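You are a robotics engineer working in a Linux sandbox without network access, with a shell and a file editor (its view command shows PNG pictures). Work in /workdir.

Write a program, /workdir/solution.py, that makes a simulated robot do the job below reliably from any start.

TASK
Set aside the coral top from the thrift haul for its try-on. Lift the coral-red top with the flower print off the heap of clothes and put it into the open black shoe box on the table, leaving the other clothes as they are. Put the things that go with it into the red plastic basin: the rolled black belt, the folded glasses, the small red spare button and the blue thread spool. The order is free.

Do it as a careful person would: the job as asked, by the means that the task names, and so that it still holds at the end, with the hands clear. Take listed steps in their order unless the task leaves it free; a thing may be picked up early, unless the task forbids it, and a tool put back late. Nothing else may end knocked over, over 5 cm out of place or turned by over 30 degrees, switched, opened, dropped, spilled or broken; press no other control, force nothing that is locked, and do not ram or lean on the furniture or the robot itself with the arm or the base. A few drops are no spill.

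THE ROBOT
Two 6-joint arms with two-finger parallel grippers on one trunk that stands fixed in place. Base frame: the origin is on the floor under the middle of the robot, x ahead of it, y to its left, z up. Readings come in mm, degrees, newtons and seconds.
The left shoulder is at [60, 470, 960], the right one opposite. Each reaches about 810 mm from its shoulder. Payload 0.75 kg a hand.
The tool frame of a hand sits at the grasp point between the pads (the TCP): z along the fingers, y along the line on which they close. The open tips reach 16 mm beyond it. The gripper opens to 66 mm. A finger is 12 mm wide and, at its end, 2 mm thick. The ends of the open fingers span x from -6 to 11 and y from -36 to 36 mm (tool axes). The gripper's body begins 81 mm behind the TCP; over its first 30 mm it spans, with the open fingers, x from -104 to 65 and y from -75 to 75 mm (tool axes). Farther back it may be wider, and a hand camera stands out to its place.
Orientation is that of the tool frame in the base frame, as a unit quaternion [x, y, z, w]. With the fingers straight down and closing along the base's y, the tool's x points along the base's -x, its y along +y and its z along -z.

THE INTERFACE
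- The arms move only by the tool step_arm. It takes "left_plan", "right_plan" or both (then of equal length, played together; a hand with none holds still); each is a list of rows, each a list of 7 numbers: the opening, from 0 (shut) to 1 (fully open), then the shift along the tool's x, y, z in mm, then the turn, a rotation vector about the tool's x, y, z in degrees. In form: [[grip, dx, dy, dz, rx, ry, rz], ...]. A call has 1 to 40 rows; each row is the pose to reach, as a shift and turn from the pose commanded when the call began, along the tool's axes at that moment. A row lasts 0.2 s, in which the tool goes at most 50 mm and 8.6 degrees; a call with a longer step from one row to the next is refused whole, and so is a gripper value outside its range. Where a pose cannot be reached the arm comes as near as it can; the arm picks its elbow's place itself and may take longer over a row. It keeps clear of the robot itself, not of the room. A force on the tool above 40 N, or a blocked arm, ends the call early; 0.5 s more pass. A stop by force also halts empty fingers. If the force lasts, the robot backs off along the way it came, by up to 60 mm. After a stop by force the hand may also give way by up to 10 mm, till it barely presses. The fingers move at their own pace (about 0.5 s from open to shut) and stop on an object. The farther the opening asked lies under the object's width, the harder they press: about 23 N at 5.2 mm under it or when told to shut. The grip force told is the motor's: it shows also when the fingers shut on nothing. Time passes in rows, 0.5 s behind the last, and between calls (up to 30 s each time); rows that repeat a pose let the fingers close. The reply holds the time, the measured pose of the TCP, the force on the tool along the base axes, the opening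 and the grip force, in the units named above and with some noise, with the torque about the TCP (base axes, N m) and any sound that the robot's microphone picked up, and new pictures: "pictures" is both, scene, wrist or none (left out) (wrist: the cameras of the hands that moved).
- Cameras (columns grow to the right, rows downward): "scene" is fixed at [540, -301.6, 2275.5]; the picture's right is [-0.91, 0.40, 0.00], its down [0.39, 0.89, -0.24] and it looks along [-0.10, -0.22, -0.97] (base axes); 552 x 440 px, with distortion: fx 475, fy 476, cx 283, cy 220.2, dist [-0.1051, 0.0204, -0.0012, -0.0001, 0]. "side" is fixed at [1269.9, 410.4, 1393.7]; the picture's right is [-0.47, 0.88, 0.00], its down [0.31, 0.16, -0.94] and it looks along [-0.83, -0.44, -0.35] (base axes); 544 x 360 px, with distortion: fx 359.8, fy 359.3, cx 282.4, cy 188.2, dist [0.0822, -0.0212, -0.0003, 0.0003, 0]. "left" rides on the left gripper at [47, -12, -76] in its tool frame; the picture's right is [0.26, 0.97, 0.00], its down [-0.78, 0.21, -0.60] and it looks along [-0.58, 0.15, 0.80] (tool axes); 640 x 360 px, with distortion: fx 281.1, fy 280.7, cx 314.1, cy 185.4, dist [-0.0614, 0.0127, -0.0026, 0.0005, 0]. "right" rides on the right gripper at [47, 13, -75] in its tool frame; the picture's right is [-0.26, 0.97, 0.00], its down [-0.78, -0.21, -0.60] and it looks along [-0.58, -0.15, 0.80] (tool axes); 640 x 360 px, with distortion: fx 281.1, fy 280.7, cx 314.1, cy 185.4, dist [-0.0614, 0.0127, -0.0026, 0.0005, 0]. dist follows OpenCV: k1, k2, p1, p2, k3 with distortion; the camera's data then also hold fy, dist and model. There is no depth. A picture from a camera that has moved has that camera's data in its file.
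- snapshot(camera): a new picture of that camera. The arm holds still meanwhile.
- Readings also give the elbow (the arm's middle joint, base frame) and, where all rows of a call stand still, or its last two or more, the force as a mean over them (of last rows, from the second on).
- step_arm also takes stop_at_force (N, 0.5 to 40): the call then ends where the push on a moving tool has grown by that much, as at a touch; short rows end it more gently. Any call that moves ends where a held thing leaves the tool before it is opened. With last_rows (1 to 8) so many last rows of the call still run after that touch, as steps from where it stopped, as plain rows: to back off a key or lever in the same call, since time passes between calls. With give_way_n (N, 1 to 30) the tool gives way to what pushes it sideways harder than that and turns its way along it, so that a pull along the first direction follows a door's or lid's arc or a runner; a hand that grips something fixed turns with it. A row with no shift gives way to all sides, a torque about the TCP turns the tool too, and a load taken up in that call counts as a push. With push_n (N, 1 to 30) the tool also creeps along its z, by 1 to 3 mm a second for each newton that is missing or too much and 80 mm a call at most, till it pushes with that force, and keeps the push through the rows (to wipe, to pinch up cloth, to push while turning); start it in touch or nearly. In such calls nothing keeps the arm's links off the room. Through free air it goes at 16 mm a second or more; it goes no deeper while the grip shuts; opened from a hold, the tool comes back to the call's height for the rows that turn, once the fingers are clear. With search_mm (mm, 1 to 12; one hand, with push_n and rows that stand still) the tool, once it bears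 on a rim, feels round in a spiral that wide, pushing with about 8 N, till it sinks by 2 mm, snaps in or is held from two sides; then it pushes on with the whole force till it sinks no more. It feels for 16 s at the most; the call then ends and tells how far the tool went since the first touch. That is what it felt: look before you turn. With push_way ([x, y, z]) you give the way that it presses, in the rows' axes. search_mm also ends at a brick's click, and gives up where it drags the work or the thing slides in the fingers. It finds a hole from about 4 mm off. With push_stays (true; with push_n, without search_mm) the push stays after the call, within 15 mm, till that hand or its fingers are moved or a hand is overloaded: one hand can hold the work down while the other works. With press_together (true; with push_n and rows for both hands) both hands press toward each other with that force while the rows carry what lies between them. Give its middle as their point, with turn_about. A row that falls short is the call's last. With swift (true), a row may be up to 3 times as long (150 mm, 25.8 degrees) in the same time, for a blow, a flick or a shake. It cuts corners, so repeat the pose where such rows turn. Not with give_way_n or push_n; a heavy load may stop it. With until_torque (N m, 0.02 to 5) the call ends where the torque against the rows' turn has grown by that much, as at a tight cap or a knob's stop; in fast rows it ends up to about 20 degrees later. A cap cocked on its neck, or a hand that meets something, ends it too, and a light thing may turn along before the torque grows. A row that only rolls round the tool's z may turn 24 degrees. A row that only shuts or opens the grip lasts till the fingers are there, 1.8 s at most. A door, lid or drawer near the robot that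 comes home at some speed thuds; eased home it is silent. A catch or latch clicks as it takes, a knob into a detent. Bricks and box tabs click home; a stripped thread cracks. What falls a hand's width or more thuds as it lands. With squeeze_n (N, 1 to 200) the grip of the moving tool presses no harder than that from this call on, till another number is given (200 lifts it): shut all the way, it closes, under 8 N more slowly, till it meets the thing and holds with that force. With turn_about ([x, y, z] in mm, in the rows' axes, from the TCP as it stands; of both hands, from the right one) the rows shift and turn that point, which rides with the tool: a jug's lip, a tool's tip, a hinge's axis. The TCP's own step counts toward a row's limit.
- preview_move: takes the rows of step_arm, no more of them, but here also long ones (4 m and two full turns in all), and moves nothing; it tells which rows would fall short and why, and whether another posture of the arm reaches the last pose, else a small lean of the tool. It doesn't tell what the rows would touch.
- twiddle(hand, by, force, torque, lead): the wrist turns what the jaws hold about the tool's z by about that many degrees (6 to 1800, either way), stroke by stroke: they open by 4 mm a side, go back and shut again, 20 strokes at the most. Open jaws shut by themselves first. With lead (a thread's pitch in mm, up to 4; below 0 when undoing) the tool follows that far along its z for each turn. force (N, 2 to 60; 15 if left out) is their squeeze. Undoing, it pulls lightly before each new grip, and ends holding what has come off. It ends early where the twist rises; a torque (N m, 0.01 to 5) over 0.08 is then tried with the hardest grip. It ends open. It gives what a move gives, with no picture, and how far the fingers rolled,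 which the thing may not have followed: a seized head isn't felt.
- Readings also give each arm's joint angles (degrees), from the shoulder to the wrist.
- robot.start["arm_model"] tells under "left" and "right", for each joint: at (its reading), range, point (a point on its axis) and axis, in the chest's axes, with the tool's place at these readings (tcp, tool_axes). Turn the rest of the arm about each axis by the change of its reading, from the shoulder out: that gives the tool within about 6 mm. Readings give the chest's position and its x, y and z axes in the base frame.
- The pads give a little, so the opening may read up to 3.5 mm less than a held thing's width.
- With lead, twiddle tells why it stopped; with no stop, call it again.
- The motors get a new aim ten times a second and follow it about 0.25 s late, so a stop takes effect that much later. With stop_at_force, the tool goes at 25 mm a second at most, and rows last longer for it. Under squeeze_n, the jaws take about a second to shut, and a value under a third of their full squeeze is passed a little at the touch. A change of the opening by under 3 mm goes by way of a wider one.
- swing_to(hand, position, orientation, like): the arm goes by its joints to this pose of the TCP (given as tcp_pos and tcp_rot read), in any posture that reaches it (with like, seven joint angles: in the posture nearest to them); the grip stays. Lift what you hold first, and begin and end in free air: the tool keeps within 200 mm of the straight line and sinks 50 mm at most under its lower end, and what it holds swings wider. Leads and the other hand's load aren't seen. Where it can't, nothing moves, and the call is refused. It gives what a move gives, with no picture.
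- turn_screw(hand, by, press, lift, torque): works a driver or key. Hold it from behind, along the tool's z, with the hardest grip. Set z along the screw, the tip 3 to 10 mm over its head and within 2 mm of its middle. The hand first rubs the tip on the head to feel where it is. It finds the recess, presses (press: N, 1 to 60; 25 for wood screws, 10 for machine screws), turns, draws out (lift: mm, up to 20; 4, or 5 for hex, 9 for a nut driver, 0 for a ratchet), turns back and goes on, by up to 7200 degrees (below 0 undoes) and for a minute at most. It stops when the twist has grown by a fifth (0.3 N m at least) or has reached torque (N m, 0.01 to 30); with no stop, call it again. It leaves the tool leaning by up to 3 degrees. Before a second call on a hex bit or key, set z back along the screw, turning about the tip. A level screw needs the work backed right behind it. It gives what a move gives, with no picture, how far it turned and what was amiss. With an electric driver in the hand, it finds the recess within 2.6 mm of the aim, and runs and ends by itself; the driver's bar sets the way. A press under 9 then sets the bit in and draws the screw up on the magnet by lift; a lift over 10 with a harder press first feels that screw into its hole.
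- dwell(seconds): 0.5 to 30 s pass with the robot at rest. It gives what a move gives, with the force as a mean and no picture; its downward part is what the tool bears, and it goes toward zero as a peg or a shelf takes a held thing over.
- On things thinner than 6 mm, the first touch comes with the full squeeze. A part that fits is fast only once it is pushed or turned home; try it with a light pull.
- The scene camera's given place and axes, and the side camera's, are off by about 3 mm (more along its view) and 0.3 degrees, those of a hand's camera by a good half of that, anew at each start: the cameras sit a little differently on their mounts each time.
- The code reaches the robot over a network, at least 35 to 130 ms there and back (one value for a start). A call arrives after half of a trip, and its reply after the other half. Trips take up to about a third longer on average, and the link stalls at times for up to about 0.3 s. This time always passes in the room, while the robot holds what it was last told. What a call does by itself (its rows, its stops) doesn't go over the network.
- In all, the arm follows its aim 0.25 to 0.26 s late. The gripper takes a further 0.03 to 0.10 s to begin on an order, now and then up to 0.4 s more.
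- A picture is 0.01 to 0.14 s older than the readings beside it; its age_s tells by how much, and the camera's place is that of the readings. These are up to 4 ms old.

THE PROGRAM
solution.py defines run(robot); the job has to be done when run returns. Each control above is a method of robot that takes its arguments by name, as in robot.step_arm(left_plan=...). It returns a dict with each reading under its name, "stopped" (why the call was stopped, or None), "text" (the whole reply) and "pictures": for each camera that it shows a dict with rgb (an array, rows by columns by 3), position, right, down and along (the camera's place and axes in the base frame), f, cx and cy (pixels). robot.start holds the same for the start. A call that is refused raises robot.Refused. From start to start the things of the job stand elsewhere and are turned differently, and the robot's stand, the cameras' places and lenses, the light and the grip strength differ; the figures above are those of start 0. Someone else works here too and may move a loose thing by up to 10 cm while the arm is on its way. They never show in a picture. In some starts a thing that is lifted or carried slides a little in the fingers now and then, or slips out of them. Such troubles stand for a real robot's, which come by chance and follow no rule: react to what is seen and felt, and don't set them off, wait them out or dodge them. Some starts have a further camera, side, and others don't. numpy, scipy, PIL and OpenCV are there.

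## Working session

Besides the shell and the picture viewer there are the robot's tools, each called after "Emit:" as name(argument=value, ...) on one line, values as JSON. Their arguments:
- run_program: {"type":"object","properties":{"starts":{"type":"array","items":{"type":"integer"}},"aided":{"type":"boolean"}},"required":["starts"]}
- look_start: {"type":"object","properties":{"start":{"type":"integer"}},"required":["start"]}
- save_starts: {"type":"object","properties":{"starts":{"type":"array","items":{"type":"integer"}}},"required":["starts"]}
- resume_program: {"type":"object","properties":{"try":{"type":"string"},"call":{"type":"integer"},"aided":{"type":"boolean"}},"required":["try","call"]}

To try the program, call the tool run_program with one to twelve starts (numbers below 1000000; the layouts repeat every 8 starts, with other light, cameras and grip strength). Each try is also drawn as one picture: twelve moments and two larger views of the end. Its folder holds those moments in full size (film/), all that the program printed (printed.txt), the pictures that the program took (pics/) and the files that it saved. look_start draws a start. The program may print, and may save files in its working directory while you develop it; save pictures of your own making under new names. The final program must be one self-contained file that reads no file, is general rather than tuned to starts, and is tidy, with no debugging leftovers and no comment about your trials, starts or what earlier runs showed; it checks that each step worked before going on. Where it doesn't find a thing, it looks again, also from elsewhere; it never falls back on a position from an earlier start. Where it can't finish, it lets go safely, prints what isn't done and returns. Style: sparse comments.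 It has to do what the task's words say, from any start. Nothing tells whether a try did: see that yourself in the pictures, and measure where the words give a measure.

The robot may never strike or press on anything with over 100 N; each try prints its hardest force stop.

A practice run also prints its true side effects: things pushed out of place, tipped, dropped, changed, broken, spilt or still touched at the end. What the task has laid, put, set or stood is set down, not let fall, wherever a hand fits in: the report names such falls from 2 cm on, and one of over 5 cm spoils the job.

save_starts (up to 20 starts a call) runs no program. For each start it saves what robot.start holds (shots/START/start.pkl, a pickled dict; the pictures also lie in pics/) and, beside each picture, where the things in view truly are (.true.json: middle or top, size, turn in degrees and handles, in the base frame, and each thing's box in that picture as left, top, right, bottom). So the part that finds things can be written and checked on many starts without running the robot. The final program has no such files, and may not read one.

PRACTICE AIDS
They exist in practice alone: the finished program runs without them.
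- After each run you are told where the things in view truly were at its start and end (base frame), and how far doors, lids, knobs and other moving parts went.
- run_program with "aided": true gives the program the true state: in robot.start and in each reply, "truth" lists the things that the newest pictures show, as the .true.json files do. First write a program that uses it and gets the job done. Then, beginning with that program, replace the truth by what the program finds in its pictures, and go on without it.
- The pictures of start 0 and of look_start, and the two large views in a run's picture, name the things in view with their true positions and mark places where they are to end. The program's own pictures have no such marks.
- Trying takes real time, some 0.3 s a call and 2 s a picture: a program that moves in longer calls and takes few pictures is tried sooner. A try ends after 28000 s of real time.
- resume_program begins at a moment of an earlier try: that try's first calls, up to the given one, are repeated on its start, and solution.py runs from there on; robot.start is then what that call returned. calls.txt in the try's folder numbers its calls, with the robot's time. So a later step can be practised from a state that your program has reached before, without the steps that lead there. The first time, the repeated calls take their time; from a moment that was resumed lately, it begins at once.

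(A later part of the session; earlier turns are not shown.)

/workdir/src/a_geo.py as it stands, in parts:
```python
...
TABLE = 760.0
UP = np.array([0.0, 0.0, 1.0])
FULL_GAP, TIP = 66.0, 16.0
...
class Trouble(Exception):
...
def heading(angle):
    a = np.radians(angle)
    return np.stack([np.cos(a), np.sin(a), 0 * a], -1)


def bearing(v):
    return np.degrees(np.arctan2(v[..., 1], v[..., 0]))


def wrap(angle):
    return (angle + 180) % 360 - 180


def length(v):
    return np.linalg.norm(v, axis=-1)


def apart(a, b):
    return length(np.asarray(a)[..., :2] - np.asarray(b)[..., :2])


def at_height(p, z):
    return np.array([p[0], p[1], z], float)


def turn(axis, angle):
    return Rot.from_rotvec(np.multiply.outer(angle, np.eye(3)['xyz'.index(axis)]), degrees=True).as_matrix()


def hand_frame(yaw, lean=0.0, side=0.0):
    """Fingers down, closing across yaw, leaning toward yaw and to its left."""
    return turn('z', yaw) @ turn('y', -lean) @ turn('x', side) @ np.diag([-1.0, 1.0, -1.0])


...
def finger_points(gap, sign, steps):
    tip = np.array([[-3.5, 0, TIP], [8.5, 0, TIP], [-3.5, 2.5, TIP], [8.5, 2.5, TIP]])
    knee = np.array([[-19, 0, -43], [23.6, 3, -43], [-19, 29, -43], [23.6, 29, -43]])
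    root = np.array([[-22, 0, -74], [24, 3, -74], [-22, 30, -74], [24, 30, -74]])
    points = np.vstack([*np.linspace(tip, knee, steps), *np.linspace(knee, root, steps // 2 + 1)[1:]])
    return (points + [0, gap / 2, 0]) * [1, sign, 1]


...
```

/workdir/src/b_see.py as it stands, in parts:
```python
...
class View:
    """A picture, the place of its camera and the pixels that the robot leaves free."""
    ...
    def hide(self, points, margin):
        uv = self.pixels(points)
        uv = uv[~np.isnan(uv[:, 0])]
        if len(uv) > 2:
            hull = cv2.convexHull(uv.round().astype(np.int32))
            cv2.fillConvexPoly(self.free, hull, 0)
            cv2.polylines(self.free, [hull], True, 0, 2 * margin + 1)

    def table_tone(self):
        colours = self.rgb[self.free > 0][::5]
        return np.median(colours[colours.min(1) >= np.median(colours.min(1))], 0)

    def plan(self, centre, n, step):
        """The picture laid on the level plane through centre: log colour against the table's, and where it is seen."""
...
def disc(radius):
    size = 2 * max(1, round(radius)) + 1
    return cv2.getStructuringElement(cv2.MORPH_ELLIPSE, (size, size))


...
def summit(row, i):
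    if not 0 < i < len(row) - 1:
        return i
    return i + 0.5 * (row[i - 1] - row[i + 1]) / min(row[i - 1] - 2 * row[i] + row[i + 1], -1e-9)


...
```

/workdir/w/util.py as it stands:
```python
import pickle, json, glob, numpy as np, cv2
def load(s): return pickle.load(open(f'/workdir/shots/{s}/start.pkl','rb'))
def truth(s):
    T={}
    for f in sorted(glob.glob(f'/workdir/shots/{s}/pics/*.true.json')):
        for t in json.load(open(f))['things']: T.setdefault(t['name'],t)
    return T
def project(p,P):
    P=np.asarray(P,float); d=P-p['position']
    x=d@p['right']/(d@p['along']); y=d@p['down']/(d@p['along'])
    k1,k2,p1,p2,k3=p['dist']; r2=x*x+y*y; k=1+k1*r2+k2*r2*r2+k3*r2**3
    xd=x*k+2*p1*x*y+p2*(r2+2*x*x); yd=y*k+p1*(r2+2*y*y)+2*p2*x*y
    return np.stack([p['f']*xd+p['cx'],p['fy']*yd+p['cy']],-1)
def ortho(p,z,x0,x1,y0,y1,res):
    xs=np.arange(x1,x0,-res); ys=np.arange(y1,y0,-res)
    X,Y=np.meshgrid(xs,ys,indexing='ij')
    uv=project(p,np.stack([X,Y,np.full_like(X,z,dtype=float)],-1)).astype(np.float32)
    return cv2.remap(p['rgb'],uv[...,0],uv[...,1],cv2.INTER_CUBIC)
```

View /workdir/w/a.png

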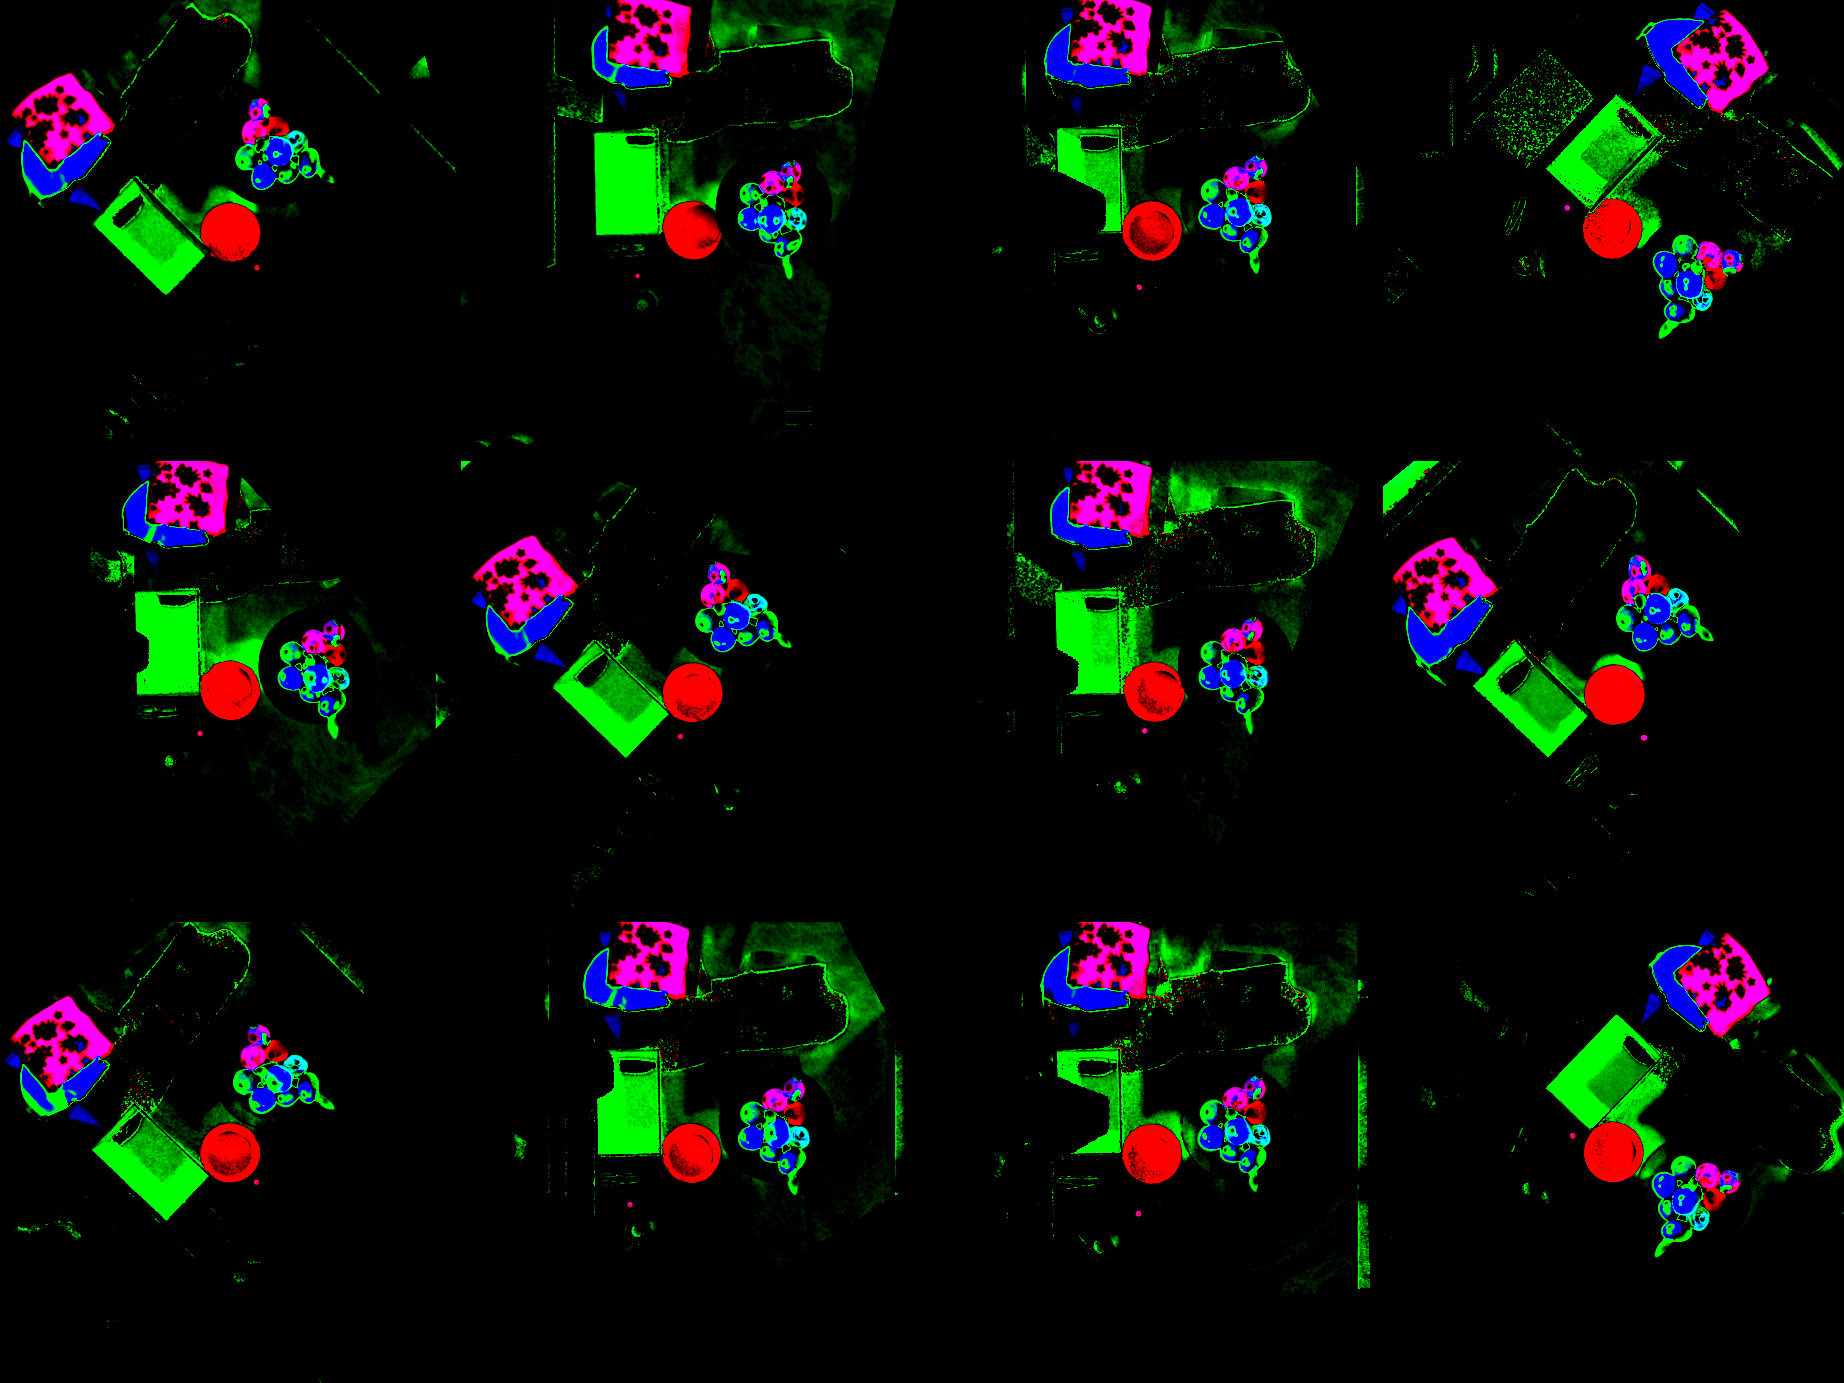

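```bash
cd /workdir && cat > src/c_arm.py <<'EOF'

# ---------------------------------------------------------------- the arm

class Arm:
    """One arm. Its methods take true poses; the readings are corrected by what calibrate() found."""

    def __init__(self, robot, side):
        self.robot, self.side, self.reply = robot, side, robot.start
        model = robot.start['arm_model'][side]
        joints = np.array([*np.array(model['point'])[[1, 3, 5]], model['tcp']], float)
        self.shoulder = joints[0] + robot.start['chest position']
        self.upper, self.fore, self.hand = length(np.diff(joints, axis=0))
        self.error = np.zeros(4)
        self.aim = self.reading()
        self.aim_known = True
        self.opening = FULL_GAP
        self.tone = None

    def reading(self, reply=None):
        reply = reply or self.reply
        return np.array(reply[self.side + '_tcp_pos'], float), Rot.from_quat(reply[self.side + '_tcp_rot']).as_matrix()

    @property
    def gap(self):
        return self.reply[self.side + '_finger_gap']

    def links(self, p, R):
        """From shoulder to wrist, the upper arm's slope, the forearm's direction and the axis of the wrist's bend."""
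        d = p - self.hand * R[..., 2] - self.shoulder
        far = length(d)
        slope = np.arcsin(d[..., 2] / far) + np.arccos(np.clip((self.upper ** 2 + far ** 2 - self.fore ** 2) / (2 * self.upper * far), -1, 1))
        fore = d - self.upper * (heading(bearing(d)) * np.cos(slope)[..., None] + UP * np.sin(slope)[..., None])
        fore /= length(fore)[..., None]
        hinge = np.cross(fore, R[..., 2])
        return d, np.degrees(slope), fore, hinge / length(hinge)[..., None]

    def slack(self, p, R):
        """How far poses lie inside the arm's limits, in mm or degrees."""
        d, slope, fore, hinge = self.links(p, R)
        pairs = (fore, R[..., 2]), (hinge, R[..., 1]), (hinge, heading(bearing(d) + 90))
        bend, roll, twist = (np.degrees(np.arccos(np.clip((a * b).sum(-1), -1, 1))) for a, b in pairs)
        return np.min([self.upper + self.fore - 10 - length(d), length(d) - 190, slope - 11, 105 - slope,
                       bend - 16, 120 - bend, 160 - roll, 80 - twist], axis=0)

    def skew(self, p, R, error):
        """The turn from the hand as it is read to the hand as it is, from the offsets of the wrist's joints."""
        _, _, fore, hinge = self.links(p, R)
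        return Rot.from_rotvec(error[:3] @ [fore, hinge, R[:, 2]], degrees=True).as_matrix()

    def pose(self):
        p, R = self.reading()
        return p + self.error[3] * UP, self.skew(p, R, self.error) @ R

    def as_read(self, p, R):
        return p - self.error[3] * UP, self.skew(p, R, self.error).T @ R

    def view(self, reply=None, error=None):
        reply, error = reply or self.reply, self.error if error is None else error
        view, (p, R) = View(reply['pictures'][self.side]), self.reading(reply)
        gap = reply[self.side + '_finger_gap']
        for sign in (1, -1):
            view.hide(p + finger_points(gap, sign, 40) @ R.T, 7)
            view.hide(p + np.mgrid[-30:25:12j, gap / 2:gap / 2 + 50:12j, -74:-45:4j].reshape(3, -1).T * [1, sign, 1] @ R.T, 7)
        skew = self.skew(p, R, error)
        view.eye, view.axes, view.tone = p + skew @ (view.eye - p) + error[3] * UP, view.axes @ skew.T, self.tone
        return view

    def look(self):
        self.reply = self.robot.snapshot(camera=self.side)
        return self.view()

    def play(self, poses, pace=45.0, **options):
        """Leads the commanded pose through poses, at pace mm a row."""
        steps, last = [], self.aim
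        for p, R in poses:
            spin = Rot.from_matrix(last[1].T @ R).as_rotvec(degrees=True)
            n = int(max(length(p - last[0]) / pace, length(spin) / 8)) + 1
            steps += [(last[0] + (p - last[0]) * k / n, last[1] @ Rot.from_rotvec(spin * k / n, degrees=True).as_matrix()) for k in range(1, n + 1)]
            last = p, R
        for first in range(0, len(steps), 40):
            chunk, (p0, R0) = steps[first:first + 40], self.aim
            rows = [[float(x) for x in (self.opening / FULL_GAP, *R0.T @ (p - p0), *Rot.from_matrix(R0.T @ R).as_rotvec(degrees=True))] for p, R in chunk]
            self.reply = self.robot.step_arm(**{self.side + '_plan': rows}, **options)
            self.aim = chunk[-1]
            if self.reply['stopped']:
                self.aim, self.aim_known = self.reading(), False
                raise Trouble(f"the arm stopped ({self.reply['stopped']})")

    def grip(self, opening, **options):
        self.opening = float(np.clip(opening, 1.3, FULL_GAP))
        self.play([self.aim], **options)

    def shift(self, by, pace=45.0):
        self.play([(self.aim[0] + by, self.aim[1])], pace)

    def nudge(self, p, R, pace=15.0):
        """Moves the commanded pose by what the hand is short of a pose."""
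        (p, R), (now_p, now_R) = self.as_read(p, R), self.reading()
        self.play([(self.aim[0] + p - now_p, R @ now_R.T @ self.aim[1])], pace)

    def settle(self, p, R, within=1.5, pace=15.0, tries=4):
        for _ in range(tries):
            if length(self.pose()[0] - p) < within:
                break
            self.nudge(p, R, pace)

    def polar(self, p, R):
        """A pose as bearing, radius and height about the shoulder, then tilt and spin as seen along that bearing."""
        d = p - self.shoulder
        local = turn('z', -bearing(d)) @ R
        axis = np.cross(-UP, local[:, 2])
        tilt = axis / max(length(axis), 1e-9) * np.degrees(np.arccos(np.clip(-local[2, 2], -1, 1)))
        flat = Rot.from_rotvec(-tilt, degrees=True).apply(-local[:, 0])
        return np.array([bearing(d), np.hypot(d[0], d[1]), p[2], tilt[0], tilt[1], bearing(flat)])

    def from_polar(self, q):
        R = turn('z', q[0]) @ Rot.from_rotvec([q[3], q[4], 0], degrees=True).as_matrix() @ hand_frame(q[5])
        return at_height(self.shoulder + q[1] * heading(q[0]), q[2]), R

    def within_reach(self, q):
        """The pose for polar coordinates, drawn in toward the shoulder if the arm is too short for it."""
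        p, R = self.from_polar(q)
        while length(self.links(p, R)[0]) > self.upper + self.fore - 6 and apart(p, self.shoulder) > 200:
            p = p - heading(q[0])
        return p, R

    def travel(self, p, R, over=0.0, pace=45.0, **options):
        """Goes up to the height over, round the shoulder, and down to a pose."""
        if not self.aim_known:
            self.regain_aim()
        start, end = self.polar(*self.aim), self.polar(*self.as_read(p, R))
        corners = [start, start.copy(), end.copy(), end]
        for q in corners[1:3]:
            q[2] = max(q[2], over)
        poses = []
        for a, b in zip(corners, corners[1:]):
            d = abs(b - a)
            n = int(np.ceil(max(np.hypot(np.radians(d[0]) * max(a[1], b[1]), np.hypot(d[1], d[2])) / pace, (d[0] + length(d[3:])) / 8) * 1.05))
            poses += [self.within_reach(q) for q in np.linspace(a, b, n + 1)[1:]]
        self.play(poses + poses[-1:] or [self.aim], pace, **options)

    def regain_aim(self):
        """After a stop: rises into free air, where a swing sets the commanded pose anew."""
        p = self.pose()[0]
        self.shift(UP * np.clip(TABLE + 230 - p[2], 0, 130), 20)
        p, R = self.within_reach(self.polar(*self.reading()) + [0, -8, 15, 0, 0, 0])
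        self.reply = self.robot.swing_to(hand=self.side, position=p.tolist(), orientation=Rot.from_matrix(R).as_quat().tolist(),
                                         like=list(self.reply[self.side + '_joint angles']))
        self.aim, self.aim_known = (p, R), True

    def calibrate(self, replies):
        """Finds the wrist's offsets and the table's height at which the table's grain agrees between pictures."""
        self.tone = np.median([self.view(reply).table_tone() for reply in replies], 0)
        readings = [self.reading(reply) for reply in replies]
        raw = [self.view(reply, np.zeros(4)) for reply in replies]
        centre = at_height(np.mean([p - 100 * R[:, 0] for p, R in readings], 0), TABLE)

        def misfit(error, ties):
            skews = [self.skew(p, R, error) for p, R in readings]
            eyes = [p + S @ (v.eye - p) + error[3] * UP for (p, _), S, v in zip(readings, skews, raw)]
            axes = [v.axes @ S.T for v, S in zip(raw, skews)]
            parts = [error * [0.3, 0.3, 0.3, 0.3]]
            for i, j, rays, others in ties:
                d = rays @ axes[i]
                q = (eyes[i] + d * ((TABLE - eyes[i][2]) / d[:, 2:]) - eyes[j]) @ axes[j].T
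                parts.append((raw[j].lens[0, 0] * (q[:, :2] / q[:, 2:] - others[:, :2] / others[:, 2:])).ravel())
            return np.concatenate(parts)

        for span in (16, 8, 4):
            views = [self.view(reply) for reply in replies]
            grains = [grain(view, centre) for view in views]
            ties = []
            for i, j in np.ndindex(len(views), len(views)):
                here, there = tie_points(grains[i], grains[j], span) if i != j else ([], [])
                if len(here):
                    ties.append((i, j, (centre + here - views[i].eye) @ views[i].axes.T, (centre + there - views[j].eye) @ views[j].axes.T))
            self.error = least_squares(misfit, self.error, loss='cauchy', f_scale=span / 12, args=(ties,)).x
        return int((abs(misfit(self.error, ties)) < 0.6).sum()) // 2


GRAIN_STEP, GRAIN_CELLS = 1.5, 260


def grain(view, centre):
    """The fine pattern of the bare table, and where it is seen."""
    colours, seen = view.plan(centre, GRAIN_CELLS, GRAIN_STEP)
    smooth = cv2.GaussianBlur(colours, (0, 0), 1)
    bare = (smooth.max(-1) - smooth.min(-1) < 0.25) & (smooth.mean(-1) > -0.6) & (smooth.mean(-1) < 0.3)
    bare = cv2.erode(bare * seen, disc(3))
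    shade = smooth.mean(-1)
    return (shade - cv2.GaussianBlur(shade * bare, (0, 0), 5) / (cv2.GaussianBlur(bare, (0, 0), 5) + 1e-4)) * bare, bare


def tie_points(first, second, span, half=16):
    (a, a_seen), (b, b_seen) = first, second
    here, there = [], []
    cells = range(half + span, len(a) - half - span, 22)
    for i in cells:
        for j in cells:
            patch = np.s_[i - half:i + half, j - half:j + half]
            if a_seen[patch].mean() < 0.9 or b_seen[patch].mean() < 0.7:
                continue
            fit = cv2.matchTemplate(b[i - half - span:i + half + span, j - half - span:j + half + span], a[patch], cv2.TM_CCOEFF_NORMED)
            row, col = np.unravel_index(fit.argmax(), fit.shape)
            if fit[row, col] > 0.6 and 0 < row < 2 * span and 0 < col < 2 * span:
                here.append([j - GRAIN_CELLS, i - GRAIN_CELLS, 0])
                there.append(np.add(here[-1], [summit(fit[row], col) - span, summit(fit[:, col], row) - span, 0]))
    return GRAIN_STEP * np.array(here), GRAIN_STEP * np.array(there)

EOF
cat > src/dbg.py <<'EOF'

# ---- dev harness
import pickle as _pk, time as _tm, traceback as _tb
np.set_printoptions(suppress=True, precision=1, linewidth=200)
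_OUT = open('out.txt', 'w')
_LOG = []
def dbg(*a):
    print(*a, file=_OUT, flush=True)
class _Proxy:
    def __init__(s, robot):
        s._r = robot; s.start = robot.start; s.Refused = robot.Refused; s.n = 0
        _LOG.append(('start', {}, dict(robot.start)))
    def __getattr__(s, name):
        f = getattr(s._r, name)
        def call(**kw):
            t0 = _tm.time(); r = f(**kw); s.n += 1
            _LOG.append((name, kw, dict(r)))
            side = 'left' if 'left_plan' in kw or kw.get('hand') == 'left' or kw.get('camera') == 'left' else 'right'
            rows = kw.get(side + '_plan', [])
            if name != 'snapshot':
                a = ARMS.get(side); e = ''
                if a is not None and rows:
                    aim = a.aim[0] + a.aim[1] @ np.array(rows[-1][1:4]); e = np.array(r[side + '_tcp_pos']) - aim
                dbg(f"  #{s.n} {name[:5]} n={len(rows)} t={r['t']:.0f} real={_tm.time()-t0:.0f} p={np.array(r[side+'_tcp_pos'])} lag={e} F={np.array(r[side+'_wrist_force']).round()} gap={r[side+'_finger_gap']} gf={r[side+'_grasp_force']}", ('STOP ' + str(r['stopped'])) if r['stopped'] else '', ('TEXT ' + r['text'][-300:]) if any(w in r['text'] for w in ('thud', 'short', 'click', 'sound')) else '')
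            else:
                dbg(f"  #{s.n} snap {kw['camera']}")
            return r
        return call
ARMS = {}
_arm_init = Arm.__init__
def _init(self, robot, side):
    _arm_init(self, robot, side); ARMS[side] = self
Arm.__init__ = _init
_run = run
def run(robot):
    try:
        _run(_Proxy(robot))
    except Exception:
        dbg(_tb.format_exc()); print(_tb.format_exc()[-600:])
    _pk.dump(_LOG, open('log.pkl', 'wb'))
    _pk.dump({k: (a.error, a.tone) for k, a in ARMS.items()}, open('cal.pkl', 'wb'))
EOF
cat > src/p_survey.py <<'EOF'
def run(robot):
    T = {t['name']: t for t in robot.start['truth']}
    basin = np.array(T['red plastic basin']['centre']); top = np.array(T['coral print fleece top']['centre'])
    arm = min((Arm(robot, s) for s in ('left', 'right')), key=lambda a: apart(a.shoulder, basin))
    b0 = bearing(basin - arm.shoulder); way = np.sign(wrap(b0 - bearing(top - arm.shoulder)))
    shots = []
    for db, r, z, spin in ((0, 330, 1030, 0), (15, 330, 1030, 0), (30, 330, 1030, 0), (45, 330, 1030, 0), (35, 450, 970, 25), (15, 470, 970, -25)):
        arm.travel(*arm.from_polar([b0 + way * db, r, z, 0, 0, way * spin]), pictures='wrist')
        shots.append(arm.reply)
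        if db == 45: robot.snapshot(camera='scene')
    n = arm.calibrate(shots)
    print('cal', n, arm.error)
    for name in ('button', 'thread spool', 'rolled belt', 'folded glasses', 'red plastic basin'):
        c = np.array(T[name]['centre']); b = bearing(c - arm.shoulder); r = apart(c, arm.shoulder)
        lean = float(np.clip((r - 540) / 3, 0, 35))
        R = hand_frame(b, lean)
        p = at_height(c, 790 if 'basin' not in name else 830) - 100 * R[:, 2] + 45 * R[:, 0]
        arm.travel(p, R, over=950, pictures='wrist')
        dbg(name, 'slack', arm.slack(p, R), arm.reply[arm.side + '_joint angles'])
    arm.travel(*arm.from_polar([b0, 330, 1030, 0, 0, 0]))
EOF
cat > build.sh <<'EOF'
#!/bin/bash
# usage: build.sh part... ; concatenates into solution.py
cd /workdir/src && cat "$@" > /workdir/solution.py && python3 -m py_compile /workdir/solution.py && echo built
EOF
chmod +x build.sh; ./build.sh a_geo.py b_see.py c_arm.py p_survey.py dbg.py
cat > w/t_ik.py <<'EOF'
import sys,time,pickle; sys.path.insert(0,'/workdir/w')
from util import load, truth
exec(''.join(open('/workdir/src/'+f).read() for f in('a_geo.py','b_see.py','c_arm.py')))
np.set_printoptions(suppress=True,precision=2,linewidth=200)
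class Rb: pass
for run,s,side in(('008_start0',0,'right'),('004_start1',1,'left'),('004_start7',7,'right'),('004_start12',12,'left')):
    L=pickle.load(open(f'/workdir/runs/{run}/log.pkl','rb')); X=pickle.load(open(f'/workdir/runs/{run}/X.pkl','rb')); rb=Rb(); rb.start=load(s); a=Arm(rb,side)
    for tag,cp,cR,r in L[:12:4]:
        p,R=a.reading(r); d,sl,f,h=a.links(p,R); q=a.polar(p,R); p2,R2=a.from_polar(q)
        print(r[side+'_joint angles'],78.8-sl,np.degrees(np.arccos([f@R[:,2],h@R[:,1],h@heading(bearing(d)+90)])),a.slack(p,R).round(1),abs(p2-p).max().round(3),abs(R2-R).max().round(4))
    t0=time.time(); n=a.calibrate([l[3] for l in L[:5]]); print(run,n,a.error,time.time()-t0)
    print(np.array([Rot.from_matrix(a.skew(*a.reading(l[3]),a.error)).as_rotvec(degrees=True)-x[:3] for l,x in zip(L,X)]).T[:,:12], X[:5,5])
    if s==0:
        ims=[]
        for l in (L[0],L[-2],L[-1]):
            v=a.view(l[3]); im=v.rgb.copy(); im[v.free==0,1]+=60; ims.append(im[...,::-1])
        cv2.imwrite('/workdir/w/a.png',np.hstack(ims).clip(0,255).astype(np.uint8))
EOF
python3 w/t_ik.py
```

```text
built
[0.1, 6.3, 0.0, 93.4, 0.3, 81.0, 0.1] 6.237469921682688 [80.84  0.07  0.35] 32.4 0.0 0.0
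[-6.8, 27.2, 0.0, 86.6, 0.4, 66.6, -6.9] 27.23405236840223 [66.63  6.85  0.33] 40.6 0.0 0.0
[-13.0, 24.7, 0.0, 79.0, 0.3, 78.1, -73.6] 24.70008742558818 [78.11 73.62  0.39] 41.9 0.0 0.0
008_start0 539 [-1.03  0.76 -0.32 -0.5 ] 1.734938383102417
[[-0.02 -0.16 -0.12 -0.07 -0.13 -0.05  0.18 -0.07 -0.04 -0.14 -0.17 -0.32]
 [-0.09  0.03  0.12  0.1   0.1  -0.02  0.67  0.36 -0.04  0.27  0.17  0.21]
 [-0.7  -0.69 -0.64 -0.58 -0.53 -0.67 -0.46 -0.79 -0.73 -0.57 -0.56 -0.71]] [ 0.55  0.5  -0.73 -0.71 -0.46]
[-26.4, 11.1, 0.0, 83.5, 0.4, 86.0, -0.4] 11.122259837014226 [85.9   0.27  0.34] 34.1 0.0 0.0
[-26.4, 25.7, 0.0, 76.2, 0.4, 78.1, -0.2] 25.720570429220366 [78.06  0.15  0.37] 41.9 0.0 0.0
[-26.3, 28.0, 0.0, 81.4, 0.5, 71.5, -0.1] 28.002098497178025 [71.43  0.16  0.54] 39.8 0.0 0.0
004_start1 899 [-1.2   3.62 -1.07 -0.14] 2.2810490131378174
[[ 0.1   0.09  0.06  0.38  0.03  0.25  0.07 -0.4   0.1   0.09  0.97  0.13]
 [-0.09 -0.21  0.21 -0.13 -0.25 -0.16 -0.18 -0.3  -0.29  0.1   0.03 -0.18]
 [ 0.04  0.07  0.3   0.17  0.08  0.07 -0.01 -0.56  0.01  0.04  0.11  0.1 ]] [-3.7  -3.61 -6.14 -3.04 -3.78]
[-6.1, 24.2, 0.0, 63.7, 0.1, 92.5, -0.3] 24.205031849110696 [92.5   0.21  0.1 ] 27.5 0.0 0.0
[-5.9, 42.1, 0.0, 51.4, 0.1, 88.8, -0.1] 42.0560131985752 [88.64  0.2   0.11] 25.7 0.0 0.0
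[-6.1, 40.7, 0.0, 58.8, 0.2, 81.3, -0.2] 40.633467268628095 [81.12  0.13  0.19] 27.2 0.0 0.0
004_start7 976 [ 4.32  0.59 -1.83  3.76] 2.1760952472686768
[[-0.61 -0.36 -0.4  -0.37 -0.44 -0.37 -0.24 -0.59 -0.35 -0.17 -0.7  -0.34]
 [-0.18 -0.33 -0.39 -0.48 -0.4  -0.4  -0.39 -0.95 -0.4  -0.31 -0.04 -0.43]
 [-0.28 -0.07 -0.07 -0.15 -0.14 -0.19 -0.16 -0.5  -0.15 -0.09 -0.43 -0.1 ]] [1.95 2.19 3.02 2.78 1.96]
[-24.5, 13.0, 0.0, 80.9, 0.3, 86.4, -0.6] 13.046969716688906 [86.28  0.63  0.31] 33.7 0.0 0.0
[-24.3, 27.6, 0.0, 72.6, 0.4, 79.4, 0.0] 27.59686561646702 [79.33  0.03  0.46] 40.2 0.0 0.0
[-24.6, 29.9, 0.0, 77.1, 0.4, 73.5, -0.4] 29.993666931540623 [73.55  0.4   0.36] 37.8 0.0 0.0
004_start12 1897 [ 1.15 -0.54 -2.09  1.72] 2.3708336353302
[[-0.43 -0.42 -0.21 -0.41 -0.25 -0.29 -0.17 -0.31 -0.25 -0.08 -0.11 -0.34]
 [-0.52 -0.64 -0.67 -0.63 -0.61 -0.49 -0.39 -0.42 -0.49 -0.53 -0.83 -0.5 ]
 [-0.03  0.    0.07  0.03 -0.01 -0.04 -0.07 -0.28 -0.01  0.02  0.14 -0.01]] [1.83 1.68 3.58 1.39 1.85]
```

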